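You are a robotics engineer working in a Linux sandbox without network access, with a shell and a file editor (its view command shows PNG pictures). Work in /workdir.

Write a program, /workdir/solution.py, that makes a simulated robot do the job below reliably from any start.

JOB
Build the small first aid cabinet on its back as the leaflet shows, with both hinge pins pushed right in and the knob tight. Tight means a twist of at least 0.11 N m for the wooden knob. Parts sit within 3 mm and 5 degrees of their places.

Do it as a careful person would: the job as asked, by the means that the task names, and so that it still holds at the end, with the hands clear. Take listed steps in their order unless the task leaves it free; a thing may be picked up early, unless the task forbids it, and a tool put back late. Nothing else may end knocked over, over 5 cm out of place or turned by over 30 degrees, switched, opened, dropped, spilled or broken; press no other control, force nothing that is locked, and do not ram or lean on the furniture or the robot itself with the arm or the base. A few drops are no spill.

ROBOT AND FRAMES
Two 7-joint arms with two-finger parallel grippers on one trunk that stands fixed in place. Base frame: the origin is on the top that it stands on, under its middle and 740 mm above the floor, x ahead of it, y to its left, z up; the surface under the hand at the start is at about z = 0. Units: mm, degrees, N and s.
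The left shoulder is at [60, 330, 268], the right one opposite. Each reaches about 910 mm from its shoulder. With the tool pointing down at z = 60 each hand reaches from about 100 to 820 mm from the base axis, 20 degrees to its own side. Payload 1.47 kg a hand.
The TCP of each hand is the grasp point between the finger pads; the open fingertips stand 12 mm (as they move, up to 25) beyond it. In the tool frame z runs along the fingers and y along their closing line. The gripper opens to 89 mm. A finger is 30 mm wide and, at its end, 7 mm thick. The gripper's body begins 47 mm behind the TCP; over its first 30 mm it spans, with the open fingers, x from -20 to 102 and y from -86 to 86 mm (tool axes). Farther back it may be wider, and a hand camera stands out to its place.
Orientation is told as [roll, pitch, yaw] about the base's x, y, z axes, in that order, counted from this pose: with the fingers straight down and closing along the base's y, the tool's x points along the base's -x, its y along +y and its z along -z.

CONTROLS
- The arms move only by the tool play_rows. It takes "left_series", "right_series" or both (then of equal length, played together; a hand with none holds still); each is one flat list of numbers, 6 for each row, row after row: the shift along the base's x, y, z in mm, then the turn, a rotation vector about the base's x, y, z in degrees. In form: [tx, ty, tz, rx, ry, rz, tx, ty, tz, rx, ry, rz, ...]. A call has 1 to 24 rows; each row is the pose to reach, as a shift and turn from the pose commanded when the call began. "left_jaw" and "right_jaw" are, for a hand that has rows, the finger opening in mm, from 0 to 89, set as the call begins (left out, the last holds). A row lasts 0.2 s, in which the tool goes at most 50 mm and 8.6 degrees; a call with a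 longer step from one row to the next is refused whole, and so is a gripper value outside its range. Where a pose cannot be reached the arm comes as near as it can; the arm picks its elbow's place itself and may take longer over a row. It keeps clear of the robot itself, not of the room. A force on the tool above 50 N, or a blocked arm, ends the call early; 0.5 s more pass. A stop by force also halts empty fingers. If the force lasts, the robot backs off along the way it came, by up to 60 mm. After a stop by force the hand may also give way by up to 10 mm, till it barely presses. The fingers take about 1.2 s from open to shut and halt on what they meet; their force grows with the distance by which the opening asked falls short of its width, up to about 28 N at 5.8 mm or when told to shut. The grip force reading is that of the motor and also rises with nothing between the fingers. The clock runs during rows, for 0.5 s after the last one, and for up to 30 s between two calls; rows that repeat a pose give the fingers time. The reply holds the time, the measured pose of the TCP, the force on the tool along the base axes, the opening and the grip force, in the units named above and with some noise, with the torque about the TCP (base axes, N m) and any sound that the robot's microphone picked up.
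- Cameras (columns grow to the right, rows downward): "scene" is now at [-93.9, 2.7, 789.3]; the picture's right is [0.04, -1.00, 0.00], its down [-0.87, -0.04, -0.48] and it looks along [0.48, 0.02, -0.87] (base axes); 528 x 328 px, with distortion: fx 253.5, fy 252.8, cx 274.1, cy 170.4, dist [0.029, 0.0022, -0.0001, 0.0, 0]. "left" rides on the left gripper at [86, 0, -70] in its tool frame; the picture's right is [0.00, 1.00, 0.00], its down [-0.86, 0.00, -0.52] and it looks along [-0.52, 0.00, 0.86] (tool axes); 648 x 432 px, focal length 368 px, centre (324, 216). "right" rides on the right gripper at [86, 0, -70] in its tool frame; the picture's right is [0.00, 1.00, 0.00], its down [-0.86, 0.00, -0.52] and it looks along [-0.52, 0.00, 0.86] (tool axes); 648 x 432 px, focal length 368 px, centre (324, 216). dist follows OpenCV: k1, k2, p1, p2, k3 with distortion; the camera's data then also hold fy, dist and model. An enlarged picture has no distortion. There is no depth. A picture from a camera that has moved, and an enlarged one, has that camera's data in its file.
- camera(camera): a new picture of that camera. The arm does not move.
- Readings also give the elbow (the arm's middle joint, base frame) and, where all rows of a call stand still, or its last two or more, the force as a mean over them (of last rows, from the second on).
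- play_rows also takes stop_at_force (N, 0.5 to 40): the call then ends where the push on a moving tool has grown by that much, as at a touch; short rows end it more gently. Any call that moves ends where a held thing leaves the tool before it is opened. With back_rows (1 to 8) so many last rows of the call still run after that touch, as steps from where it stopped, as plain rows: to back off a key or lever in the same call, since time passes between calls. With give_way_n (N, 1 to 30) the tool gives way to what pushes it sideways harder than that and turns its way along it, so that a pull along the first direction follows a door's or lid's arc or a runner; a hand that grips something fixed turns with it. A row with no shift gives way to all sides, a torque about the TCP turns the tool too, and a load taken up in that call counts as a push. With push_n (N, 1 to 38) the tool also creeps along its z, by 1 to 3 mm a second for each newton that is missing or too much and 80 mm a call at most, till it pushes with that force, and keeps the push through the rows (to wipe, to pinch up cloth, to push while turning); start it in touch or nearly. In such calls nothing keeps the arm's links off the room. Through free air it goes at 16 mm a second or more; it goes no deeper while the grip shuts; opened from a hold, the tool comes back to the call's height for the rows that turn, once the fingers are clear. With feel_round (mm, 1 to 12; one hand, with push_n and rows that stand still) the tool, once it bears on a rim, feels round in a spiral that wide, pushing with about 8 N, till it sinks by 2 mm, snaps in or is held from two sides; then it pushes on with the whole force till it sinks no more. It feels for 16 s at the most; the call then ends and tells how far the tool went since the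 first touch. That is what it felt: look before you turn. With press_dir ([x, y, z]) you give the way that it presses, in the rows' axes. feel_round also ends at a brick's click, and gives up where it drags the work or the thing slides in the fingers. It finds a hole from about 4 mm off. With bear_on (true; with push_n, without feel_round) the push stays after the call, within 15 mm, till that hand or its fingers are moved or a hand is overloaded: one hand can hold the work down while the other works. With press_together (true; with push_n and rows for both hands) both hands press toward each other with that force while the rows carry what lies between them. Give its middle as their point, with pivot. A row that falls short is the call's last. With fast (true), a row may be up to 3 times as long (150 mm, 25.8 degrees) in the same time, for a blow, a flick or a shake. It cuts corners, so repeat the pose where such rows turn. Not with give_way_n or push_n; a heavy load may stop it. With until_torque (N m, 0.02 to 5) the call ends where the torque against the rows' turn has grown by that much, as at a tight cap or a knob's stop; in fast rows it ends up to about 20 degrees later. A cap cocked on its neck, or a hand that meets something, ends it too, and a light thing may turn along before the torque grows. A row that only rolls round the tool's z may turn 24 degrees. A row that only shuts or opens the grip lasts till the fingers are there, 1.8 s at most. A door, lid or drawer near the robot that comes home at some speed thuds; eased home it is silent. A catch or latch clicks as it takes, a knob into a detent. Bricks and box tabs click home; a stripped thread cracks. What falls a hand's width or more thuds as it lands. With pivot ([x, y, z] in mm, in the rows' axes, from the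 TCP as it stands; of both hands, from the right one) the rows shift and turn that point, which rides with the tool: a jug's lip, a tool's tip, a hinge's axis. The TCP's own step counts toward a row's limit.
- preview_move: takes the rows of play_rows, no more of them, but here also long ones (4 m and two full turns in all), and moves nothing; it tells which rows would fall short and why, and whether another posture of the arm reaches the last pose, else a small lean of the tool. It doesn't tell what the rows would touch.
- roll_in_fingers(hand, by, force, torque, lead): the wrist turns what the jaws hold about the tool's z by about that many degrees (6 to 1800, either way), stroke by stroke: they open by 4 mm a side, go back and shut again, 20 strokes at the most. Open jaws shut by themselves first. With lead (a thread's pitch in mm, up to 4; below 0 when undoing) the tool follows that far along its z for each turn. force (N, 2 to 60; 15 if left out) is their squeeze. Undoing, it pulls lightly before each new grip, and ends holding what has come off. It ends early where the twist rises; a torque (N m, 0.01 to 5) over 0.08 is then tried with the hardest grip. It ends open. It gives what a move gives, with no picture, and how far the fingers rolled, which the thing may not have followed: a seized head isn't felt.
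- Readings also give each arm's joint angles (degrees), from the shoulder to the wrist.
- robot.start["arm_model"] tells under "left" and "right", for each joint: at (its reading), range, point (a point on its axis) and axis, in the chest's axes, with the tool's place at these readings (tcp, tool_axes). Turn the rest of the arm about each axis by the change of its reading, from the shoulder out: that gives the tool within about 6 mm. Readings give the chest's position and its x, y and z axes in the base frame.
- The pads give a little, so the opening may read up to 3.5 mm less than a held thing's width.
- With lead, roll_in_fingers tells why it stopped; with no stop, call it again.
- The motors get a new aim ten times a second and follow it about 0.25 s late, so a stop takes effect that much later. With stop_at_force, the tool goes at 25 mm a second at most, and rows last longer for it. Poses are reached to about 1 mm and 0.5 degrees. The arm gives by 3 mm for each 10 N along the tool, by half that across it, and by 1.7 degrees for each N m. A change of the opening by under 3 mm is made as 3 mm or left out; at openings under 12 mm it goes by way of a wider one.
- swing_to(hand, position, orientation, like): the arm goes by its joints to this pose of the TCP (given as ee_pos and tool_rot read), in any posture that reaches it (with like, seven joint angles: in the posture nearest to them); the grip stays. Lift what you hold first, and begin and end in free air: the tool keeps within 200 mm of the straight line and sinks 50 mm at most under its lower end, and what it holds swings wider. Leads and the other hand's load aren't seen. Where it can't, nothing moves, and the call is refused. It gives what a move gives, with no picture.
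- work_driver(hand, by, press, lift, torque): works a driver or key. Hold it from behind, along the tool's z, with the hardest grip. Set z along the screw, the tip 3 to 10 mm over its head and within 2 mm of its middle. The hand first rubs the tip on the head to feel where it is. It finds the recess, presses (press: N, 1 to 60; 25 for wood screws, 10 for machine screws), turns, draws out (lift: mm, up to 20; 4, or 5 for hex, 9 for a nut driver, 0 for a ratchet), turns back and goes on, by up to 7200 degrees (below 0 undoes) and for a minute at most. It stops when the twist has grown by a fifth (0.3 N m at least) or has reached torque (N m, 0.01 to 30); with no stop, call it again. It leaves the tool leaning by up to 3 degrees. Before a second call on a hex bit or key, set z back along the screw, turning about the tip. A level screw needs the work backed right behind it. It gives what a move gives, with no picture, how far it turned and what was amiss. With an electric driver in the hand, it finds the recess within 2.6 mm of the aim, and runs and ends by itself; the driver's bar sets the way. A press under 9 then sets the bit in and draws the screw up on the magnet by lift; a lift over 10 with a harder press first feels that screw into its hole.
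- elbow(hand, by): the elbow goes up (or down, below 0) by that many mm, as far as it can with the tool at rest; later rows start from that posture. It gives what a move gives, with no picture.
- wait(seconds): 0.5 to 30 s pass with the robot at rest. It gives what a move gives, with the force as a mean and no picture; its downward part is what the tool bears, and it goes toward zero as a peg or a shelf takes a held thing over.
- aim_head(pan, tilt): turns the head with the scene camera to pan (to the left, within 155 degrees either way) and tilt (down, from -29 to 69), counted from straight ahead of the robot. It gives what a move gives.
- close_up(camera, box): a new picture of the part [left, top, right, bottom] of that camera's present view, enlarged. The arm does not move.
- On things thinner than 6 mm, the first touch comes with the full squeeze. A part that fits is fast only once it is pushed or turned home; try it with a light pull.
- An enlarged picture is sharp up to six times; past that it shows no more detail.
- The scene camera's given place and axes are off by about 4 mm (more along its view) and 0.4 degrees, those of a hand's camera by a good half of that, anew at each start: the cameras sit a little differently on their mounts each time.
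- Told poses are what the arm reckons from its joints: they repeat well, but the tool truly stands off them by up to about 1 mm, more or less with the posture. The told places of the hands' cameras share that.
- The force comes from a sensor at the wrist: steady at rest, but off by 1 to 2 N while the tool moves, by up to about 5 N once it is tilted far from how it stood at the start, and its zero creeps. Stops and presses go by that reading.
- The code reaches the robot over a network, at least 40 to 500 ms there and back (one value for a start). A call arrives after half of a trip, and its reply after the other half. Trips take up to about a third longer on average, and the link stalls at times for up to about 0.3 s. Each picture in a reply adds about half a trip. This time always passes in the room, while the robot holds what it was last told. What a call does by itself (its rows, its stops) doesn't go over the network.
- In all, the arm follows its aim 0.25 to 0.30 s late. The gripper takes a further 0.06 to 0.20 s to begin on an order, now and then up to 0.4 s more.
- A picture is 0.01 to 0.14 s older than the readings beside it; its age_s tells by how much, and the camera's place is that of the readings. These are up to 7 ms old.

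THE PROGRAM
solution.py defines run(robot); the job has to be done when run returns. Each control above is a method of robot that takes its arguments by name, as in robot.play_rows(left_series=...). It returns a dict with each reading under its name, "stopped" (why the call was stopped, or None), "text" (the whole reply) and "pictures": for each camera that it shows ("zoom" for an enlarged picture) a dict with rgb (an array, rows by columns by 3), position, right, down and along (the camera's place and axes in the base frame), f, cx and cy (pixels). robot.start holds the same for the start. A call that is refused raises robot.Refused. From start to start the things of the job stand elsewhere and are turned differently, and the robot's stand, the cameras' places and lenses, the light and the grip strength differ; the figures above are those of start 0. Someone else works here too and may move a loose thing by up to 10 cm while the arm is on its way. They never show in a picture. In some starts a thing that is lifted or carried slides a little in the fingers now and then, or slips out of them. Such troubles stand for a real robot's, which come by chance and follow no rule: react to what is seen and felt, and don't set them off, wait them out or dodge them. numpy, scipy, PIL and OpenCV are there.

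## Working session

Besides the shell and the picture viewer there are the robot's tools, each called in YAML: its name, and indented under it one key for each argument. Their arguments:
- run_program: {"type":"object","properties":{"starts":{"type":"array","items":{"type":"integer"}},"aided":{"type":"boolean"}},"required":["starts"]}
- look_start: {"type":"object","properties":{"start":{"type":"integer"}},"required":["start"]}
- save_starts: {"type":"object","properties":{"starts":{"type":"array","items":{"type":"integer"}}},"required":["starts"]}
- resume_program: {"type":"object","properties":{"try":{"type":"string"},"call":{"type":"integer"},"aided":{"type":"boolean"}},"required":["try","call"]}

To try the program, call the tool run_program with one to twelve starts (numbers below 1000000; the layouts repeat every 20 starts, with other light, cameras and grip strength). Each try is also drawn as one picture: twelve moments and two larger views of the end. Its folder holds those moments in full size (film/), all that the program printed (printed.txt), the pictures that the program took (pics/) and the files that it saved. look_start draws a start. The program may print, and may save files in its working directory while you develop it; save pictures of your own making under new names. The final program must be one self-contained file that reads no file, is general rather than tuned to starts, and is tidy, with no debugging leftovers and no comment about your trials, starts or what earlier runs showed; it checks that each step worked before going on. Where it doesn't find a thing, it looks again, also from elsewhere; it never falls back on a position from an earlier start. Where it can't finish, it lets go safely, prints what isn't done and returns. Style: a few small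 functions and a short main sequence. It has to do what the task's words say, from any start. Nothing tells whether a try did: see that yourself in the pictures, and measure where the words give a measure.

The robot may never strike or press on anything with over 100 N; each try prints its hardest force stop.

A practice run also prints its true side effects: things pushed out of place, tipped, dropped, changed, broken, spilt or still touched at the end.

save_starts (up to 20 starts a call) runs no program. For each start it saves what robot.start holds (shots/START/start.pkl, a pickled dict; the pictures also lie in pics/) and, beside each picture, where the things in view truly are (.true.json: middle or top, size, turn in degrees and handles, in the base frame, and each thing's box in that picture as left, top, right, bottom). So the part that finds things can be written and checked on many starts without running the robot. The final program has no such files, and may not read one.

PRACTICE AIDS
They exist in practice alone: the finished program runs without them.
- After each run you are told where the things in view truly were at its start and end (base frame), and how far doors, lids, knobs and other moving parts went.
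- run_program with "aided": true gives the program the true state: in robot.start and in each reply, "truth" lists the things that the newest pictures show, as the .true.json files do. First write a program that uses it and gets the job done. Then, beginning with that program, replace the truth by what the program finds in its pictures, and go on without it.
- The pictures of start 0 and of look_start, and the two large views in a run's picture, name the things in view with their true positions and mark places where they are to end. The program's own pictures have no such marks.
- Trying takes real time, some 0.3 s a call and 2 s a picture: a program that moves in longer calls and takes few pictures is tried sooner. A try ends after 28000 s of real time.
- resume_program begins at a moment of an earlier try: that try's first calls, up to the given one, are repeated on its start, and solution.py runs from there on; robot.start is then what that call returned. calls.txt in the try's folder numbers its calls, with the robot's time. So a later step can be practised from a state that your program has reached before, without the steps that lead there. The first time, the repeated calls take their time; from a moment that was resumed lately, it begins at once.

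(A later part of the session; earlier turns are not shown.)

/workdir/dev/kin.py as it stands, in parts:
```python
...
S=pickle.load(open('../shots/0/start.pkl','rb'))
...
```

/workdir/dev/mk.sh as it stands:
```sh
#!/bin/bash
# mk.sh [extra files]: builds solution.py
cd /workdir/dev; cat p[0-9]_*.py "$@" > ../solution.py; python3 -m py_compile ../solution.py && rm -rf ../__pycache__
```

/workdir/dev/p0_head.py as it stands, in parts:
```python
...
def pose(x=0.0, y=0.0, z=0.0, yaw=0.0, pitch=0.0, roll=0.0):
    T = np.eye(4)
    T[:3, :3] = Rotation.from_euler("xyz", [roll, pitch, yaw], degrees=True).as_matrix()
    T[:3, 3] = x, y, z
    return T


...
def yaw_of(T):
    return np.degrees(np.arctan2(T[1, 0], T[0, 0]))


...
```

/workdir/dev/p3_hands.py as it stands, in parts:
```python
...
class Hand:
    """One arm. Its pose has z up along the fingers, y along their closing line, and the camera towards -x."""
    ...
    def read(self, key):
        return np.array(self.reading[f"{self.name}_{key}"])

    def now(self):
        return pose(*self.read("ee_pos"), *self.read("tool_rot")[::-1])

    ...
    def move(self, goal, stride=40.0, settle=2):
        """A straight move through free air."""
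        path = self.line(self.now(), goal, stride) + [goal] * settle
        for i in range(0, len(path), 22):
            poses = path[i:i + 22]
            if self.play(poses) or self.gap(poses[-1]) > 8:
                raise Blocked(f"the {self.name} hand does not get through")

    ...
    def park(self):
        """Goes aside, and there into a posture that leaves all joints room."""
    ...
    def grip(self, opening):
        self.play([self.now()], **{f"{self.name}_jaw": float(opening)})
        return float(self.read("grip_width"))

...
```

```bash
cd /workdir/dev; W=260 ./lg 35 29 760 1010 "rake|TROUBLE|FIT straddle|no reach|PREVIEW|touch=6|>> take" | head -70
```

```text
 792.2 >> rake rail
 799.3 FIT straddle RAIL pic 98 moved [-0.05 -0.67 -0.01 0.01 -0. 0.13] like 0.94 -> [238.88 28.14 11.99 0.01 -0. -86.01]
 804.0 r n=13 touch=6 goal [230.16 27.71 30.81 16.8 0.3 -86.4] err [-0.09 -0.02 0.1 -0. 0.03 0.1] F [0.3 0.8 -0.1] M [-0.12 0.04 -0.04] w 21.9 q7 -63.4 
 807.0 r n=12 touch=6 goal [180.21 24.44 30.9 16.8 0.3 -86.3] err [-0.33 0.42 -0.02 0. 0.07 -0.12] F [0.4 1. -0.3] M [-0.14 0.04 -0.05] w 21.9 q7 -55.4 
 807.0 TROUBLE no hand can bring the rail from where it lies
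 837.9 >> rake rail
 847.2 FIT straddle RAIL pic 101 moved [-0.28 0.92 0.01 0.01 -0.01 0.07] like 0.94 -> [238.49 28.57 12.01 0.01 -0.01 -86.22]
 851.6 r n=12 touch=6 goal [228.86 27.66 30.41 17.1 0.1 -86.4] err [-0.64 0.13 0.16 -0.1 0.03 0.1] F [0.5 0.6 0.1] M [-0.08 0.08 -0.03] w 21.6 q7 -63.6 
 854.7 r n=12 touch=6 goal [179. 25.06 30.6 17. 0.1 -86.3] err [0.02 0.67 -0.52 -0.1 -0. 0.] F [0.3 1.1 -0.2] M [-0.15 0.03 -0.06] w 21.6 q7 -55.8 
 854.7 TROUBLE no hand can bring the rail from where it lies
 881.5 >> rake rail
 889.9 FIT straddle RAIL pic 104 moved [-0.08 0.65 -0. -0.01 0. 0.7] like 0.94 -> [235.91 28.57 11.98 -0.01 0. 93.28]
 894.4 r n=12 touch=6 goal [227.17 28.12 30.51 17. 0.3 -86.8] err [-0.18 0.01 -0.12 0. -0. -0.] F [0.2 0.7 0.3] M [-0.09 0.03 -0.03] w 21.6 q7 -63.0 
 897.4 r n=12 touch=6 goal [177.25 26.05 30.4 17. 0.3 -86.8] err [0.25 0.03 -0.01 0.1 -0.03 -0.1] F [0.1 0.7 -0.5] M [-0.09 -0.03 -0.03] w 21.6 q7 -54.9 
 897.4 TROUBLE no hand can bring the rail from where it lies
 924.5 >> rake rail
 932.6 FIT straddle RAIL pic 107 moved [-0.2 -0.8 0.02 0.01 -0. -0.01] like 0.94 -> [233.54 28.05 11.97 0.01 -0. -87.18]
 937.3 r n=13 touch=6 goal [224.67 27.39 30.71 17.1 0.1 -87.2] err [-0.11 -0.09 -0.4 0.1 -0. -0.] F [0.2 0.9 0.1] M [-0.12 0.03 -0.04] w 21.6 q7 -62.4 
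 939.0 r n=11 touch=6 goal [174.76 25.03 30.3 17.2 0.1 -87.2] err [-0.13 32.59 -8.31 0.1 -0.03 -0.1] F [0.5 -0.2 2.6] M [-0.09 -0.02 -0.03] w 21.9 q7 -59.3 STOP5 by as much as was asked; the commanded pose now lies on the row's line, as far along as the tool g
 939.0 TROUBLE no hand can bring the rail from where it lies
 967.9 >> rake rail
 976.0 FIT straddle RAIL pic 110 moved [0.05 0.15 0.06 0.01 -0. -0.11] like 0.94 -> [227.72 27.76 12.08 0.01 -0. -87.53]
 980.5 r n=12 touch=6 goal [221.33 27.89 30.1 12.1 -0.2 -87.7] err [-0.62 -0.14 -0.17 0. -0. -0.] F [0.4 0.8 0.] M [-0.11 0.05 -0.03] w 21.6 q7 -62.1 
 983.4 r n=11 touch=6 goal [171.25 26.25 29.9 12.1 -0.2 -87.7] err [0.34 -0.24 0.15 0.1 0. 0.] F [0.1 1.1 0.] M [-0.16 0.01 -0.05] w 21.6 q7 -54.1 
 983.4 TROUBLE no hand can bring the rail from where it lies
```

```bash
cd /workdir/dev; W=420 ./lg 35 16 1080 1232 "TROUBLE|reach|PREVIEW|>> " | head -20; W=600 ./lg 35 16 1320 1321; cat kin.py | head -60
```

```text
 1090.4 >> check right hinge pin
 1099.0 >> find right hinge pin
 1106.2 PREVIEW 16 right hand would fall short: row 5, 6, 7, 8, 9, 10, 16 (row 5: joint 2, 7 at its end (1 is at the shoulder); short by 3.0 mm and 52.0 degrees; another posture of the arm reaches the last pose)
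 1106.2 no reach right [225.75 -468.22 32.96 0. 0. 88.63]
 1106.2 PREVIEW 13 right hand would fall short: row 13 (row 13: joint 1 at its end (1 is at the shoulder); short by 66.0 mm and 0.0 degrees; another posture of the arm reaches the last pose)
 1106.2 no reach right [225.75 -468.22 32.96 0. 0. -91.37]
 1106.2 PREVIEW 17 right hand would fall short: row 5, 6, 7, 8, 9, 10, 11, 17 (row 5: joint 2, 7 at its end (1 is at the shoulder); short by 3.0 mm and 61.0 degrees; another posture of the arm reaches the last pose)
 1106.2 no reach right [225.64 -472.56 32.58 0. -10. 88.63]
 1106.2 PREVIEW 14 right hand would fall short: row 14 (row 14: joint 1 at its end (1 is at the shoulder); short by 112.0 mm and 0.0 degrees; another posture of the arm reaches the last pose)
 1106.2 no reach right [225.64 -472.56 32.58 0. 10. -91.37]
 1106.2 PREVIEW 17 right hand would fall short: row 5, 6, 7, 8, 9, 10, 17 (row 5: joint 2, 7 at its end (1 is at the shoulder); short by 2.0 mm and 41.0 degrees; another posture of the arm reaches the last pose)
 1106.2 no reach right [225.85 -463.88 32.58 -0. 10. 88.63]
 1106.2 PREVIEW 14 right hand would fall short: row 14 (row 14: joint 1 at its end (1 is at the shoulder); short by 22.0 mm and 0.0 degrees; another posture of the arm reaches the last pose)
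 1106.2 no reach right [225.85 -463.88 32.58 0. -10. -91.37]
 1106.2 PREVIEW 17 right hand would fall short: row 5, 6, 7, 8, 9, 10, 11, 16, 17 (row 5: joint 2, 7 at its end (1 is at the shoulder); short by 3.0 mm and 67.0 degrees; another posture of the arm reaches the last pose)
 1106.2 no reach right [225.58 -475.11 31.99 0. -16. 88.63]
 1106.2 >> take right hinge pin
 1173.5 r n=12 goal [316.6 256.18 134.7 -0.1 16.2 84.24] err [-35.98 -0.36 -3.48 0.41 -0. -0.04] F [0.5 0. -0.5] M [-0.03 0.06 -0.03] w 12.0 q7 141.0 right hand out of reach, approached as far as the arm can: row 6 (row 6: the arm would meet the other arm; short by 6.0 mm and 0.0 degrees)
 1173.5 TROUBLE the right hand does not get through
 1320.9 r n=20 touch=4 goal [310.78 192.83 136.64 0. 0.1 -95.86] err [64.6 8.46 0.57 0.3 0.2 0.06] F [0.2 0.1 -0.7] M [-0.03 0.01 0.] w 11.5 q7 16.0 right hand out of reach, approached as far as the arm can: row 9 (row 9: joint 1 at its end (1 is at the shoulder); short by 6.0 mm and 0.0 degrees)
from off import *
from scipy.optimize import least_squares
S=pickle.load(open('../shots/0/start.pkl','rb'))
def fk(name,q):
    m=S['arm_model'][name]; T=np.eye(4); pts=[]
    for a,p,ax,v in zip(m['at'],m['point'],m['axis'],q):
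        pts.append(apply(T,p)+[0,0,268])
        R=np.eye(4); R[:3,:3]=Rotation.from_rotvec(unit(np.array(ax))*(v-a),degrees=True).as_matrix()
        T=T@pose(*p)@R@pose(*-np.array(p))
    E=pose(*m['tcp']); E[:3,:3]=np.array(m['tool_axes']).T@np.diag([-1,1,-1])
    return pose(z=268)@T@E,pts
def ik(name,G,q0,fix=None):
    lo,hi=np.array(S['arm_model'][name]['range']).T
    def f(q):
        e=as_step(inv(G)@fk(name,q)[0])*[1,1,1,3,3,3]
        return np.r_[e,(q[2]-fix)*.3]
    r=least_squares(f,np.clip(q0,lo+1,hi-1),bounds=(lo,hi)); return r.x,np.abs(r.fun[:6]).max()
if __name__=='__main__':
    for G in [pose(179,-424,33,-111),pose(126,-178,26.5,-87),pose(177,-466,33,-95),pose(130,-498,33,-125)]:
        print(xyy(G))
        az=np.degrees(np.arctan2(G[1,3]+330,G[0,3]-60))
        for q3 in (-120,-90,-70,-50,-30,0,30,50,70,90,120):
            q,e=ik('right',G,[az-q3,-70,q3,170,q3,90,-60],q3); print('  ',q3,q.round(),round(e,1),fk('right',q)[1][3].round())
```

```bash
cd /workdir/dev; W=230 ./lg 35 20 1255 1440 "TROUBLE|reach|PREVIEW|>> |INHAND|offset|STOP|jaw|FIT (str|hunt|check)" | head -60
```

```text
 1255.1 INHAND hinge pin 131 [-12.6 -0. 0.3] tilt 6
 1255.1 offset hinge pin [7.99 -0.02 0.22 -0.2 0. 0.39] feed
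 1256.7 INHAND hinge pin 132 [-12.4 -0.2 0.5] tilt 6
 1256.7 offset hinge pin [2.99 0.08 0.02 -0.2 0. 0.39] feed
 1258.0 r n=1 {'right_jaw': 19.6} goal [287.8 -119.3 103.2 -0.2 0.1 -90.9] err [0. 0. 0. 0. 0. -0.5] F [-0.1 1. -0.5] M [-0.11 -0.03 0.01] w 19.6 q7 -18.5 
 1262.2 r n=1 {'right_jaw': 0.0} goal [286.8 -136.4 152.7 -0.1 0.3 -91.3] err [-0.1 0.1 -0. -0. -0.5 -0.] F [-0.1 1. -0.4] M [-0.12 -0.01 0.] w 0.0 q7 -19.4 
 1265.2 offset None [8.7 0. -0.83 -0.2 -0.2 -0.01] feed
 1266.7 offset None [3.78 -0.16 -1.03 -0.1 -0.2 -0.] feed
 1268.3 r n=4 touch=3.5 goal [287.21 -127.3 102.6 -0.1 -0.2 -91.3] err [0.7 -0.1 -0. -0. -0. 0.] F [0. 0.2 -0.5] M [-0.09 -0.01 0.01] w 0.0 q7 -18.6 STOP4 by as much as was asked; the commanded pose now lies on the row's line, as 
 1268.3 offset None [0.2 -0.25 -1.03 -0.1 -0.2 -0.] feed
 1269.5 r n=4 touch=3.5 goal [287.21 -123. 102.6 -0.1 -0.2 -91.3] err [4.8 -0. -0.12 -0. -0. 0.] F [-0.1 1. -0.8] M [-0.13 -0.02 -0.01] w 0.0 q7 -18.7 STOP3 by as much as was asked; the commanded pose now lies on the row's line, a
 1269.5 offset None [1.22 -0.25 -1.13 -0.1 -0.2 -0.] feed
 1272.1 r n=1 {'right_jaw': 8.0} goal [287.1 -132.7 102.2 -0.1 -0.2 -91.3] err [-0. 0. -0.1 -0. -0. 0.] F [0.1 0.9 -0.9] M [-0.11 0.01 0.01] w 8.0 q7 -18.9 
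 1273.9 >> check right hinge pin
 1275.5 r n=1 {'right_jaw': 60.0} goal [287.6 -133.4 162.6 -0.1 -0.2 -91.3] err [0.1 0. -0.1 -0. -0. 0.] F [-0.2 0.7 -0.8] M [-0.09 -0.03 0.01] w 59.6 q7 -19.4 
 1276.9 FIT check PIN pic 136 moved [-0.46 0.53 -0.16 0. 0.01 -0.03] like 0.57 -> [287.36 -96.3 83.36 0. 0.01 -91.7]
 1281.5 >> find right hinge pin
 1285.3 r n=1 {'right_jaw': 89.0} goal [330.2 -439.7 299.9 -0.2 -0.1 -90.1] err [0.1 -0.3 0.1 -0. 0. -0.] F [0. 0.9 -0.5] M [-0.1 -0.02 0.] w 88.8 q7 -110.7 
 1288.0 PREVIEW 15 right hand would fall short: row 8, 9, 10, 15 (row 8: joint 2, 7 at its end (1 is at the shoulder); short by 6.0 mm and 19.0 degrees; another posture of the arm reaches the last pose)
 1288.0 no reach right [250.6 -434.52 32.98 0. 0. 95.16]
 1288.0 PREVIEW 13 right hand would fall short: row 13 (row 13: joint 1 at its end (1 is at the shoulder); short by 64.0 mm and 0.0 degrees; another posture of the arm reaches the last pose)
 1288.0 no reach right [250.6 -434.52 32.98 0. 0. -84.84]
 1288.0 PREVIEW 16 right hand would fall short: row 8, 9, 10, 16 (row 8: joint 2, 7 at its end (1 is at the shoulder); short by 9.0 mm and 27.0 degrees; another posture of the arm reaches the last pose)
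 1288.0 no reach right [250.99 -438.84 32.6 0. -10. 95.16]
 1288.0 PREVIEW 14 right hand would fall short: row 14 (row 14: joint 1 at its end (1 is at the shoulder); short by 111.0 mm and 0.0 degrees; another posture of the arm reaches the last pose)
 1288.0 no reach right [250.99 -438.84 32.6 0. 10. -84.84]
 1288.0 PREVIEW 16 right hand would fall short: row 8, 9, 16 (row 8: joint 7 at its end (1 is at the shoulder); short by 5.0 mm and 13.0 degrees; another posture of the arm reaches the last pose)
 1288.0 no reach right [250.21 -430.2 32.6 0. 10. 95.16]
 1288.0 PREVIEW 14 right hand would fall short: row 14 (row 14: joint 1 at its end (1 is at the shoulder); short by 20.0 mm and 0.0 degrees; another posture of the arm reaches the last pose)
 1288.0 no reach right [250.21 -430.2 32.6 0. -10. -84.84]
 1288.0 PREVIEW 15 right hand would fall short: row 8, 9, 10, 14, 15 (row 8: joint 2, 7 at its end (1 is at the shoulder); short by 10.0 mm and 31.0 degrees; another posture of the arm reaches the last pose)
 1288.0 no reach right [251.22 -441.38 32.01 0. -16. 95.16]
 1288.0 >> take right hinge pin
 1293.8 r n=1 {'right_jaw': 22.0} goal [250.6 -439.7 100. -0.3 16.1 -85.1] err [-0.07 0.01 -0.12 0.1 -0. -0.] F [-0.1 0.8 -0.7] M [-0.1 -0.01 0.01] w 22.0 q7 -132.8 
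 1293.8 FIT straddle PIN pic 138 moved [0.43 -1.13 -0.15 -0. -0. 0.69] like 0.98 -> [247.89 -417.12 12.83 -0. -0. -84.15]
 1299.5 r n=1 {'right_jaw': 0.0} goal [251.1 -442.6 31.7 0.3 16. -83.9] err [0.1 -0.01 0.03 -0. 0. 0.] F [0.2 0.9 -0.7] M [-0.11 0.02 0.02] w 12.0 q7 -141.9 
 1344.8 r n=1 {'right_jaw': 0.0} goal [295.8 198.9 136.6 0.1 16.1 88.2] err [-0.13 0.1 0.07 0.03 -0. -0.1] F [0.2 1. -0.6] M [-0.09 0.02 0.] w 12.0 q7 134.6 
 1346.4 INHAND hinge pin 139 [-12.3 0.1 -0.3] tilt 6
 1348.6 r n=12 goal [296.6 255.92 136.6 0.1 16.1 88.35] err [-30.87 -0.39 -3.5 0.17 -0. -0.24] F [-0.2 1. -0.9] M [-0.12 -0.03 0.] w 12.0 q7 138.2 right hand out of reach, approached as far as the arm can: row 7 (row 7: the arm wo
 1348.6 TROUBLE the right hand does not get through
 1395.2 r n=10 touch=5 goal [252. -442.5 20. -0.1 15.9 -83.9] err [-3.02 -0.14 11.3 0. 0. 0.] F [-0.2 1. 0.7] M [-0.11 0.03 0.01] w 12.0 q7 -140.7 STOP9 by as much as was asked; the commanded pose now lies on the row's line, as fa
 1396.2 r n=1 {'right_jaw': 20.0} goal [251.9 -442.7 31.7 -0.1 15.9 -83.9] err [0.03 0. -0.1 0. 0. 0.] F [0. 1. -0.2] M [-0.12 0.01 0.02] w 19.6 q7 -140.7 
 1405.2 r n=1 {'right_jaw': 89.0} goal [329.8 -438.9 300.3 0.3 0.1 -90.4] err [0. 0. 0. -0. 0. 0.] F [0. 1. -0.4] M [-0.12 0. 0.01] w 88.8 q7 -108.8 
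 1410.5 >> hunt right hinge pin
 1415.5 r n=1 {'right_jaw': 89.0} goal [386. 58.1 404.9 -0.1 21.2 -89.8] err [0.13 -0. -0.06 -0. 0. -0.] F [-0.1 1. -0.7] M [-0.1 0. 0.01] w 88.8 q7 -54.3 
 1423.7 r n=1 {'right_jaw': 89.0} goal [247.8 -424.4 216. 0.1 20.5 -89.8] err [-0. 0. 0. 0. -0. 0.] F [0.1 1.1 -0.2] M [-0.14 0.03 0.01] w 88.8 q7 -122.2 
 1429.0 FIT hunt PIN pic 142 moved [-0.62 0.03 6.56 0.01 -7.74 0.1] like 0.92 -> [249.29 -417.82 10.53 -0.15 -12.65 -83.11]
 1429.0 PREVIEW 15 right hand would fall short: row 4 (row 4: the arm would meet the robot's body; short by 17.0 mm and 0.0 degrees; another posture of the arm reaches the last pose)
 1429.0 no reach right [250.92 -430.9 33.99 0.15 12.65 96.89]
 1429.0 >> take right hinge pin
 1437.1 r n=1 {'right_jaw': 22.0} goal [246.6 -397.1 93.1 -0.2 -12.5 -83.3] err [-0.09 0.11 0.02 -0. -0. -0.] F [-0.1 1.1 -0.6] M [-0.12 -0.01 -0.01] w 22.4 q7 -57.3 
 1437.1 FIT straddle PIN pic 143 moved [-1.23 0.98 -0.03 -0. 0. -2.7] like 0.34 -> [250.11 -416.51 10.23 0.46 -12.64 -85.87]
 1437.1 TROUBLE the hinge pin is not where it was seen
```

```bash
cd /workdir/dev; W=230 ./lg 35 23 1300 1450 "TROUBLE|reach|PREVIEW|>> |INHAND|offset|STOP|jaw|FIT (str|hunt|check)" | head -70
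```

```text
 1311.4 r n=10 touch=5 goal [268.6 -473. 20. -0.2 15.8 -85.3] err [-3.61 0. 10.93 0. 0.1 0.] F [-0.1 -0.3 0.] M [0.05 -0.05 0.] w 11.9 q7 -137.2 STOP9 by as much as was asked; the commanded pose now lies on the row's line, as far 
 1312.4 r n=1 {'right_jaw': 19.9} goal [268.6 -472.5 31.5 -0.2 15.9 -85.3] err [0.1 -0.01 0.03 0. -0. 0.] F [0.1 -0.4 0.3] M [0.06 -0.02 0.] w 19.5 q7 -137.2 
 1321.3 r n=1 {'right_jaw': 89.0} goal [330. -440.2 300.2 0.1 -0.2 -89.9] err [-0. -0. -0.3 0. 0. 0.] F [-0.1 -0.3 0.3] M [0.06 0. 0.] w 88.4 q7 -111.0 
 1326.2 >> hunt right hinge pin
 1330.6 r n=1 {'right_jaw': 89.0} goal [372.5 58.4 410.4 0.2 21.1 -90.3] err [0. -0. 0. 0. -0. -0.] F [0. 0. -0.2] M [0.03 -0.06 0.] w 88.4 q7 -54.4 
 1340.0 r n=1 {'right_jaw': 89.0} goal [265.4 -455.6 218.8 -0.1 21. -90.3] err [-0.04 -0. 0.09 -0. 0. 0.] F [-0.4 0. 0.] M [0. -0.11 -0.02] w 88.4 q7 -127.4 
 1344.5 FIT hunt PIN pic 140 moved [-0.49 0.78 3.71 -0.01 -8.38 1.25] like 0.91 -> [267.03 -448.58 11.06 -0.29 -12.77 -82.38]
 1344.5 >> take right hinge pin
 1352.7 r n=1 {'right_jaw': 22.0} goal [269. -465.8 102.7 0.4 12.8 97.8] err [0. 0. -0. -0.1 -0. 0.] F [-0.2 -0.4 0.] M [0.08 0.02 0.03] w 22.4 q7 39.3 
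 1352.7 FIT straddle PIN pic 141 moved [-2.42 0.15 -0.04 0. -0. -3.63] like 0.84 -> [266.86 -446.23 10.49 0.53 -12.76 -86.1]
 1357.6 r n=12 touch=6 goal [268.04 -460.19 33.56 -0.4 12.8 94.2] err [0.36 -0.22 1.45 0.1 -0. 0.] F [0.3 -0.8 0.5] M [0.1 0.15 0.] w 22.4 q7 68.4 STOP12 by as much as was asked; the commanded pose now lies on the row's line, as f
 1358.9 r n=1 {'right_jaw': 0.0} goal [268.2 -459.5 34.9 -0.3 12.8 94.2] err [0.03 0.1 -0.1 0. -0. -0.] F [-0.3 -0.5 -0.1] M [0.07 0.06 0.03] w 11.6 q7 68.4 
 1405.0 r n=1 {'right_jaw': 0.0} goal [286.5 194.7 139.8 0. 0. -94.1] err [0.11 -0.09 0. 0. 0. 0.] F [-0.2 -0.3 0.1] M [0.06 -0.02 0.01] w 11.6 q7 -8.7 
 1406.6 INHAND hinge pin 142 [-9.3 0.5 5.1] tilt 17
 1411.9 offset hinge pin [43.06 -0.16 -0.11 0. 0.04 -0.03] feed
 1413.3 INHAND hinge pin 143 [-9.1 0.4 4.] tilt 17
 1413.3 offset hinge pin [37.28 -0.33 0.59 0. 0.04 -0.03] feed
 1415.0 INHAND hinge pin 144 [-9.3 -0.3 4.7] tilt 17
 1415.0 offset hinge pin [32.31 0.03 -0.11 0. 0.04 -0.03] feed
 1416.6 INHAND hinge pin 145 [-9.8 0.4 4.3] tilt 17
 1416.6 offset hinge pin [27.85 0.01 0.29 0. 0.04 -0.03] feed
 1418.3 INHAND hinge pin 146 [-9.2 0.5 4.7] tilt 17
 1418.3 offset hinge pin [22.79 -0.49 -0.11 0. 0.04 -0.03] feed
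 1420.0 INHAND hinge pin 147 [-9.2 0.4 4.4] tilt 18
 1420.0 offset hinge pin [17.69 0.26 0.22 0. 0.14 -0.03] feed
 1421.9 r n=4 touch=3.5 goal [289.05 218.51 106.3 0. -0.1 -94.1] err [-1.28 -0.14 1. -0. -0. -0.1] F [-0.5 0.6 1.2] M [-0.06 0.03 -0.02] w 11.6 q7 -6.6 STOP4 by as much as was asked; the commanded pose now lies on the row's line, 
 1421.9 INHAND hinge pin 148 [-9.5 -0. 4.4] tilt 18
 1421.9 offset hinge pin [14.09 0.43 1.22 0. 0.14 -0.13] feed
 1423.5 INHAND hinge pin 149 [-9.6 0.4 4.4] tilt 18
 1423.5 offset hinge pin [9.33 0.59 2.19 0. 0.04 -0.13] feed
 1425.2 INHAND hinge pin 150 [-9.2 -0.3 5.] tilt 17
 1425.2 offset hinge pin [5.38 1.12 2.65 -0. -0.06 -0.03] feed
 1426.5 r n=4 touch=3.5 goal [287.34 206.51 108.8 0. 0.1 -94.1] err [-3.61 0.2 -0.41 -0. -0.3 -0.1] F [-1.2 -1.1 2.9] M [-0.04 0.03 -0.03] w 11.6 q7 -6.9 STOP3 by as much as was asked; the commanded pose now lies on the row's line
 1426.5 INHAND hinge pin 151 [-9.7 -0.3 5.3] tilt 18
 1426.5 offset hinge pin [4.38 0.96 2.35 0. 0.24 -0.13] feed
 1427.7 r n=1 {'right_jaw': 19.6} goal [287.8 210.1 108.4 0. -0.2 -94.2] err [-0.05 0.6 -1.1 0. -0. -0.] F [-0.1 -0.1 -0.2] M [0.03 0. 0.01] w 19.5 q7 -6.9 
 1432.1 r n=1 {'right_jaw': 0.0} goal [289.6 225.8 156. -0.1 0.3 -94.2] err [0.01 -0.1 -0.1 -0. 0. 0.] F [0. -0.1 0.] M [0.03 0.01 0.] w 0.0 q7 -7.8 
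 1434.9 offset None [8.92 0.35 0.08 0.1 -0.3 -0.13] feed
 1436.3 offset None [4.12 0.34 0.58 0.1 -0.3 -0.13] feed
 1438.0 offset None [-1.02 0.04 0.08 0.1 -0.3 -0.13] feed
 1439.7 offset None [-5.71 0.37 -0.22 -0. -0.3 -0.13] feed
 1442.5 r n=1 {'right_jaw': 8.0} goal [289.2 216.4 105.2 -0.1 0.3 -94.2] err [0. 0. -0.1 -0. 0. 0.] F [-0.1 -0.3 0.2] M [0.06 0. 0.] w 7.9 q7 -6.8 
 1444.1 >> check right hinge pin
 1445.8 r n=1 {'right_jaw': 60.0} goal [289. 216.3 165.5 0. 0.3 -94.2] err [0. 0. -0.2 -0.1 0. -0.] F [-0.4 0. -0.3] M [0.01 -0.05 0.01] w 59.7 q7 -8.5 
 1447.2 FIT check PIN pic 155 moved [0.86 1.4 -0.03 -0. 0. 0.02] like 0.05 -> [285.32 188.02 85.33 0. 0. 85.92]
 1449.3 FIT check PIN pic 156 moved [-0.3 -0.28 0.12 -0. -0. 0.] like 0.36 -> [287.52 187.25 85.48 -0. -0. 85.79]
 1449.3 TROUBLE the hinge pin is not in its place
```

```bash
cd /workdir/dev; python3 -c "
from kin import *
for n in ('left','right'):
    m=S['arm_model'][n]
    print(n)
    for k,v in m.items(): print('  ',k,np.round(v,2).tolist())
"; cat x3.py x4.py; W=330 ./lg 35 8 1380 1500 "reach|PREVIEW|>> take|jaw.: 0" | head; W=330 ./lg 35 29 1300 1500 "reach|PREVIEW|>> take|jaw.: 0" | head
```

```text
left
   at [60.63, -44.17, -43.54, 133.86, -29.01, 82.31, -149.45]
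   range [[-175.0, 175.0], [-116.0, 118.0], [-175.0, 175.0], [-3.0, 181.0], [-175.0, 175.0], [-95.0, 178.0], [-175.0, 175.0]]
   point [[60.0, 330.0, 0.0], [60.0, 330.0, 0.0], [-40.2, 507.9, 210.2], [4.8, 501.9, 236.7], [323.9, 357.1, 258.5], [323.9, 357.1, 258.5], [389.5, 318.5, 161.5]]
   axis [[0.0, 0.0, -1.0], [0.87, 0.49, 0.0], [0.34, -0.61, -0.72], [0.39, 0.79, -0.48], [-0.85, 0.5, 0.13], [0.51, 0.86, 0.0], [-0.0, 0.0, 1.0]]

def run(robot):
    np.set_printoptions(precision=2,suppress=True,linewidth=200)
    h=Hand.__new__(Hand); h.robot=robot; h.name='left'; h.side=1; h.shoulder=np.array([60,330]); h.reading=robot.start; h.part=None
    G=pose(471.93,37.34,73.5,88.72,0.3); out=open('log.txt','w')
    for F in (2,3,4.5):
      for x,y in [(0,0),(1.5,0),(-1.5,0),(0,1.5),(0,-1.5),(1.5,1.5),(-1.5,-1.5)]:
        h.move(G@pose(x,y,2)); t0=h.reading['t']
        h.play([h.now()]*2,push_n=F,feel_round=3)
        d=as_step(inv(G)@h.now())
        print(F,(x,y),round(h.reading['t']-t0,1),d,h.read('contact_force'),(h.reading['stopped'] or '')[30:70],[l[-22:] for l in h.reading['text'].split('\n') if 'first touch' in l],file=out)
        if d[2]<-6: G=G@pose(d[0],d[1],0)
        h.push((0,0,G[2,3]+3-h.now()[2,3]),10)
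        r=robot.camera(camera='left'); t=r['truth']; t=t['things'] if isinstance(t,dict) else t
        print('        ',[(x['centre'],x['yaw']) for x in t if 'back' in x['name'] or 'plain' in x['name']],h.now()[:3,3],file=out)

def run(robot):
    np.set_printoptions(precision=1,suppress=True,linewidth=200)
    L,R=Hand(robot,'left'),Hand(robot,'right'); L.park(); R.park(); out=open('log.txt','w')
    rails=[pose(x,y,26.5,a) for x,y,a in [(154,-185,89),(188,-230,88),(162,-207,72),(174,-205,81),(126,-178,93),(196,-194,88)]]
    pins=[pose(x,y,33,a)@pose(30) for x,y,a in [(190,-396,-111),(202,-409,-84),(191,-365,-118),(211,-413,-87),(175,-409,-86),(181,-414,-97)]]
    for q3 in (0,25,-25,50,-50):
        like=list(EASY_POSTURE); like[2]=q3; like[0]-=q3*1.1; like[4]=q3*.5
        R.reading=robot.swing_to(hand='right',position=[330,-440,300],orientation=[0,0,-90],like=like)
        print(R.read('joint angles'),R.read('elbow'),file=out)
        for G in rails+pins:
            s=''
            for lean in (0,5,10,15,20,25,30):
                s+=' '+''.join('.Y'[R.reaches(G@pose(pitch=lean)@pose(yaw=t),pose(z=90)@G@pose(pitch=lean)@pose(yaw=t))] for t in (0,180))
            print('  ',G[:2,3],round(np.hypot(*(G[:2,3]-R.shoulder))),s,file=out)
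 1400.0 r n=1 {'right_jaw': 0.0} goal [276. 218.2 153.3 0.4 0.2 -89.7] err [-0. 0. 0. 0. -0. 0.] F [-0.3 -0.1 -0.2] M [0. -0.04 0.01] w 0.0 q7 -32.7 
 1433.1 >> take right knob
 1445.2 r n=1 {'right_jaw': 0.0} goal [547. -394.4 38.4 -0.4 -0.1 -89.6] err [0. 0.1 0.1 -0. -0. 0.] F [-0.1 -0.1 0.3] M [0.01 0. 0.01] w 29.5 q7 -97.8 
 1478.7 r n=1 {'right_jaw': 0.0} goal [444.3 39.1 156.3 0.1 0.1 -179.] err [0.1 0.1 0. -0. 0. -0.] F [-0.1 -0.1 -0.3] M [0. -0.02 0.01] w 29.5 q7 48.7 
 1322.9 r n=1 {'right_jaw': 0.0} goal [266.1 192.3 137.7 0. -0.1 91.2] err [-0.1 0. 0.1 -0. 0. -0.] F [0.1 1.2 0.1] M [-0.17 0.01 0.] w 11.6 q7 122.9 
 1357.7 r n=1 {'right_jaw': 0.0} goal [264.6 219.3 154. -0. 0.2 -88.6] err [0.1 -0. 0. 0. 0. 0.] F [0.2 1.1 0.] M [-0.15 0.03 0.] w 0.0 q7 -39.6 
 1385.8 >> take right knob
 1397.3 r n=1 {'right_jaw': 0.0} goal [495.8 -374.5 39.5 0. 0.3 -90.2] err [0. -0.1 -0.2 0. 0. -0.] F [0.2 1.3 0.1] M [-0.19 0.04 0.] w 29.9 q7 -95.6 
 1429.4 r n=1 {'right_jaw': 0.0} goal [436.2 51.8 157.2 0.1 0.3 -178.4] err [0. 0.1 0.1 -0. 0. 0.1] F [0.1 0.8 0.2] M [-0.12 0.01 0.] w 29.2 q7 50.8 Traceback (most recent call last):
  File "<string>", line 6, in <module>
    for k,v in m.items(): print('  ',k,np.round(v,2).tolist())
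                                       ~~~~~~~~^^^^^
    return _wrapfunc(a, 'round', decimals=decimals, out=out)
    return _wrapit(obj, method, *args, **kwds)
    result = getattr(arr, method)(*args, **kwds)
numpy._core._exceptions._UFuncOutputCastingError: Cannot cast ufunc 'multiply' output from dtype('float64') to dtype('bool') with casting rule 'same_kind'
```

```bash
cd /workdir/dev; cat > x5.py <<'EOF'

def run(robot):
    np.set_printoptions(precision=0,suppress=True,linewidth=200)
    L,R=Hand(robot,'left'),Hand(robot,'right'); L.park(); R.park(); out=open('log.txt','w')
    print(robot.start['arm_model']['right']['range'],file=out)
    def st(tag): print(tag,R.now()[:3,3],round(yaw_of(R.now())),'q',R.read('joint angles'),'elbow',R.read('elbow'),(R.reading['stopped'] or '')[60:160],file=out); out.flush()
    R.grip(0)
    for up in (0,1):
      for turn in (0,180):
        R.park(); st(f'--- park {up} {turn}')
        path=[pose(226,-468,190,-91+turn),pose(226,-468,60,-91+turn),pose(226,-468,100,-91+turn),pose(365,-222,100,-96+turn),pose(365,-222,137,-96+turn),pose(309,-85,137,-96+turn),pose(313,-48,137,84+turn),pose(311,193,137,84+turn),pose(316,256,137,84+turn)]
        for G in path:
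            try: R.move(G,stride=30)
            except Trouble as e: st('BLOCKED'); break
            st('  ')
            if up:
                t=R.reading['t']; R.reading=robot.elbow(hand='right',by=300); st(f'     up {R.reading["t"]-t:.1f}')
        with suppress(Trouble): R.move(pose(330,-200,300,-90))
EOF
./mk.sh x5.py
```

```text
(no output)
```

run_program:
  starts: [16]
  aided: true

```text
start 16: the program ran to its end; ended at 184 s after 81 calls; force stops 0; side effects: none; picture: runs/036_start16/film.png
truly, at the start (base frame, mm): cabinet back panel middle [392.0, 34.0, 6.0], turned -96.0 degrees; hinge side middle [334.0, 290.0, 47.0], turned -174.0 degrees; plain side middle [339.0, 240.0, 41.0], turned -174.0 degrees; end board middle [317.0, 459.0, 46.0], turned -84.0 degrees; grooved shelf middle [326.0, 371.0, 42.0], turned -84.0 degrees; end board middle [321.0, 415.0, 46.0], turned -84.0 degrees; grooved shelf middle [330.0, 327.0, 42.0], turned -84.0 degrees; divider middle [323.0, -438.0, 30.0], turned 0.0 degrees; guard rail middle [132.0, 8.0, 6.0], turned -15.0 degrees; guard rail middle [193.0, -103.0, 6.0], turned 5.0 degrees; guard rail middle [240.0, 72.0, 6.0], turned 4.0 degrees; glazed cabinet door middle [373.0, -250.0, 30.0], turned 180.0 degrees; hinge pin middle [228.0, -438.0, 13.0], turned -90.0 degrees; wooden knob middle [432.0, -385.0, 15.0], turned -77.0 degrees; board stand middle [328.0, 349.0, 15.0], turned -84.0 degrees; leaflet middle [629.0, 20.0, 133.0], turned -90.0 degrees
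truly, at the end (base frame, mm): cabinet back panel middle [392.0, 34.0, 6.0], turned -96.0 degrees; hinge side middle [334.0, 290.0, 47.0], turned -174.0 degrees; plain side middle [339.0, 240.0, 41.0], turned -174.0 degrees; end board middle [317.0, 459.0, 46.0], turned -84.0 degrees; grooved shelf middle [326.0, 371.0, 42.0], turned -84.0 degrees; end board middle [321.0, 415.0, 46.0], turned -84.0 degrees; grooved shelf middle [330.0, 327.0, 42.0], turned -84.0 degrees; divider middle [323.0, -438.0, 30.0], turned 0.0 degrees; guard rail middle [132.0, 8.0, 6.0], turned -15.0 degrees; guard rail middle [193.0, -103.0, 6.0], turned 5.0 degrees; guard rail middle [240.0, 72.0, 6.0], turned 4.0 degrees; glazed cabinet door middle [373.0, -250.0, 30.0], turned 180.0 degrees; hinge pin middle [183.0, -438.0, 13.0], turned -90.0 degrees; hinge pin middle [228.0, -438.0, 13.0], turned -90.0 degrees; wooden knob middle [432.0, -385.0, 15.0], turned -77.0 degrees; board stand middle [328.0, 349.0, 15.0], turned -84.0 degrees
```

```bash
cd /workdir; cat runs/036_start16/log.txt
```

```text
[[-175.0, 175.0], [-116.0, 118.0], [-175.0, 175.0], [-3.0, 181.0], [-175.0, 175.0], [-95.0, 178.0], [-175.0, 175.0]]
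--- park 0 0 [ 330. -440.  300.] -90 q [ -20.  -37.   -2.  138.   -1.   80. -111.] elbow [ -68. -286.  533.] 
   [ 226. -468.  190.] -91 q [ -27.  -56.  -11.  164.  -10.   71. -120.] elbow [-134. -241.  476.] 
   [ 226. -468.   59.] -91 q [ -29.  -36.  -17.  179.  -16.   36. -118.] elbow [ -60. -281.  536.] 
   [ 226. -468.  101.] -91 q [ -29.  -46.  -14.  175.  -13.   50. -120.] elbow [ -99. -257.  509.] 
   [ 365. -222.  100.] -96 q [  3. -16.  18. 156.   8.  39. -70.] elbow [  26. -316.  563.] 
   [ 365. -222.  137.] -96 q [  1. -22.  18. 154.   9.  47. -72.] elbow [  -6. -315.  558.] 
   [309. -85. 136.] -96 q [ 11. -19.  34. 149.  14.  47. -50.] elbow [   4. -312.  560.] 
   [313. -48. 137.] 84 q [-24. -28.  70. 142.  34.  54. 118.] elbow [ -33. -235.  535.] 
   [311. 193. 137.] 84 q [-68. -44. 118.  95.  42.  68. 135.] elbow [  22. -107.  462.] 
   [316. 257. 138.] 84 q [-78. -52. 124.  76.  43.  74. 140.] elbow [ 53. -77. 424.] 
--- park 0 180 [ 330. -440.  300.] -90 q [ -20.  -37.   -2.  138.   -1.   79. -111.] elbow [ -69. -285.  533.] 
   [ 226. -468.  191.] 89 q [-69. -60.  25. 164.  23.  75.  29.] elbow [  -2. -107.  455.] 
   [ 225. -468.   60.] 89 q [-60. -38.  31. 178.  30.  40.  32.] elbow [  12. -191.  527.] 
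   [ 226. -468.  100.] 89 q [-62. -48.  29. 175.  27.  53.  33.] elbow [  -5. -151.  497.] 
   [ 366. -222.   99.] 84 q [-47. -39.  69. 153.  47.  53.  80.] elbow [ -18. -173.  509.] 
   [ 365. -223.  137.] 84 q [-44. -43.  62. 151.  43.  61.  82.] elbow [ -39. -170.  499.] 
   [309. -84. 137.] 84 q [-31. -50.  70. 145.  52.  67. 100.] elbow [ -97. -178.  470.] 
   [313. -47. 137.] -96 q [ -6. -16.  53. 143.  17.  48. -49.] elbow [  13. -283.  558.] 
   [310. 192. 136.] -96 q [ 24.  36.  50.  96. -31.  62.   0.] elbow [ 227. -211.  484.] 
   [317. 257. 137.] -96 q [ 36.  47.  46.  76. -34.  70.  -0.] elbow [ 231. -157.  439.] 
--- park 1 0 [ 329. -441.  300.] -90 q [ -18.  -37.   -3.  138.   -2.   80. -110.] elbow [ -71. -291.  533.] 
   [ 226. -468.  190.] -91 q [ -26.  -56.  -12.  164.  -10.   71. -119.] elbow [-136. -246.  475.] 
     up 1.1 [ 226. -468.  190.] -91 q [ -26.  -56.  -12.  164.  -10.   71. -119.] elbow [-136. -246.  475.] 
   [ 226. -468.   60.] -91 q [ -29.  -36.  -16.  178.  -16.   37. -118.] elbow [ -61. -280.  536.] 
     up 1.1 [ 226. -468.   60.] -91 q [ -29.  -36.  -16.  178.  -16.   37. -118.] elbow [ -61. -280.  536.] 
   [ 226. -468.  100.] -91 q [ -28.  -46.  -16.  175.  -14.   50. -119.] elbow [-101. -261.  508.] 
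     up 1.1 [ 226. -468.  100.] -91 q [ -28.  -46.  -16.  175.  -14.   50. -119.] elbow [-101. -261.  509.] 
   [ 365. -222.   99.] -96 q [  3. -16.  18. 156.   7.  39. -70.] elbow [  26. -316.  563.] 
     up 1.1 [ 365. -222.   99.] -96 q [  3. -16.  18. 156.   7.  39. -70.] elbow [  26. -316.  563.] 
   [ 365. -223.  137.] -96 q [  3. -22.  16. 154.   8.  48. -71.] elbow [  -3. -319.  559.] 
     up 1.0 [ 365. -223.  137.] -96 q [  3. -22.  16. 154.   8.  48. -71.] elbow [  -3. -319.  559.] 
   [309. -84. 138.] -96 q [ 12. -18.  33. 149.  14.  47. -50.] elbow [   4. -312.  560.] 
     up 1.0 [309. -85. 138.] -96 q [ 12. -18.  33. 149.  14.  47. -50.] elbow [   4. -312.  560.] 
   [314. -48. 137.] 84 q [-23. -27.  70. 142.  32.  53. 119.] elbow [ -29. -238.  537.] 
     up 1.4 [313. -48. 136.] 84 q [  2. -14.  46. 143.  13.  47. 134.] elbow [  25. -293.  561.] 
   [311. 193. 137.] 84 q [ 31.  32.  41.  97. -24.  60. 176.] elbow [ 206. -203.  494.] 
     up 1.1 [311. 193. 137.] 84 q [ 36.  30.  35.  97. -20.  59. 173.] elbow [ 193. -198.  499.] 
   [316. 256. 137.] 84 q [ 45.  42.  31.  78. -22.  66. 174.] elbow [ 204. -149.  455.] 
     up 1.2 [316. 256. 136.] 84 q [ 51.  40.  22.  78. -16.  65. 171.] elbow [ 187. -142.  461.] 
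--- park 1 180 [ 330. -440.  300.] -90 q [ -20.  -37.   -2.  138.   -1.   80. -111.] elbow [ -68. -285.  533.] 
   [ 226. -468.  190.] 89 q [-69. -60.  25. 163.  23.  75.  29.] elbow [  -1. -107.  456.] 
     up 1.2 [ 226. -468.  190.] 89 q [-57. -56.  16. 164.  14.  72.  38.] elbow [ -45. -140.  472.] 
   [ 225. -468.   60.] 89 q [-54. -36.  21. 178.  21.  38.  38.] elbow [  -3. -211.  533.] 
     up 1.2 [ 225. -468.   60.] 89 q [-44. -35.   7. 179.   7.  36.  47.] elbow [ -25. -238.  538.] 
   [ 226. -467.  100.] 89 q [-45. -45.   7. 176.   6.  50.  47.] elbow [ -58. -205.  511.] 
     up 1.0 [ 226. -467.  100.] 89 q [-45. -45.   7. 176.   6.  50.  47.] elbow [ -58. -205.  511.] 
   [ 366. -222.   99.] 84 q [-24. -21.  45. 156.  22.  42.  99.] elbow [  10. -267.  555.] 
     up 1.3 [ 366. -222.   99.] 84 q [-12. -18.  33. 156.  15.  40. 105.] elbow [  19. -292.  560.] 
   [ 365. -222.  138.] 84 q [-10. -24.  30. 154.  16.  49. 103.] elbow [ -13. -290.  554.] 
     up 1.5 [ 365. -222.  138.] 84 q [  6. -22.  14. 154.   7.  47. 110.] elbow [  -2. -323.  559.] 
   [309. -85. 137.] 84 q [ 14. -18.  30. 149.  12.  47. 131.] elbow [   8. -316.  561.] 
     up 1.1 [309. -85. 137.] 84 q [ 14. -18.  30. 149.  12.  47. 131.] elbow [   8. -316.  561.] 
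   [313. -48. 138.] -96 q [ 35. -10.  13. 143.   3.  47. -38.] elbow [  54. -320.  565.] 
     up 1.1 [313. -48. 138.] -96 q [ 35. -10.  13. 143.   3.  47. -38.] elbow [  54. -320.  565.] 
   [310. 192. 136.] -96 q [ 50.  27.  17.  98.  -9.  57. -14.] elbow [ 162. -184.  507.] 
     up 1.1 [310. 192. 137.] -96 q [ 50.  27.  17.  98.  -9.  57. -14.] elbow [ 161. -185.  507.] 
   [316. 256. 137.] -96 q [ 55.  39.  16.  78. -12.  64. -11.] elbow [ 176. -138.  464.] 
     up 1.0 [316. 256. 137.] -96 q [ 55.  39.  16.  78. -12.  64. -11.] elbow [ 176. -138.  464.] 
```

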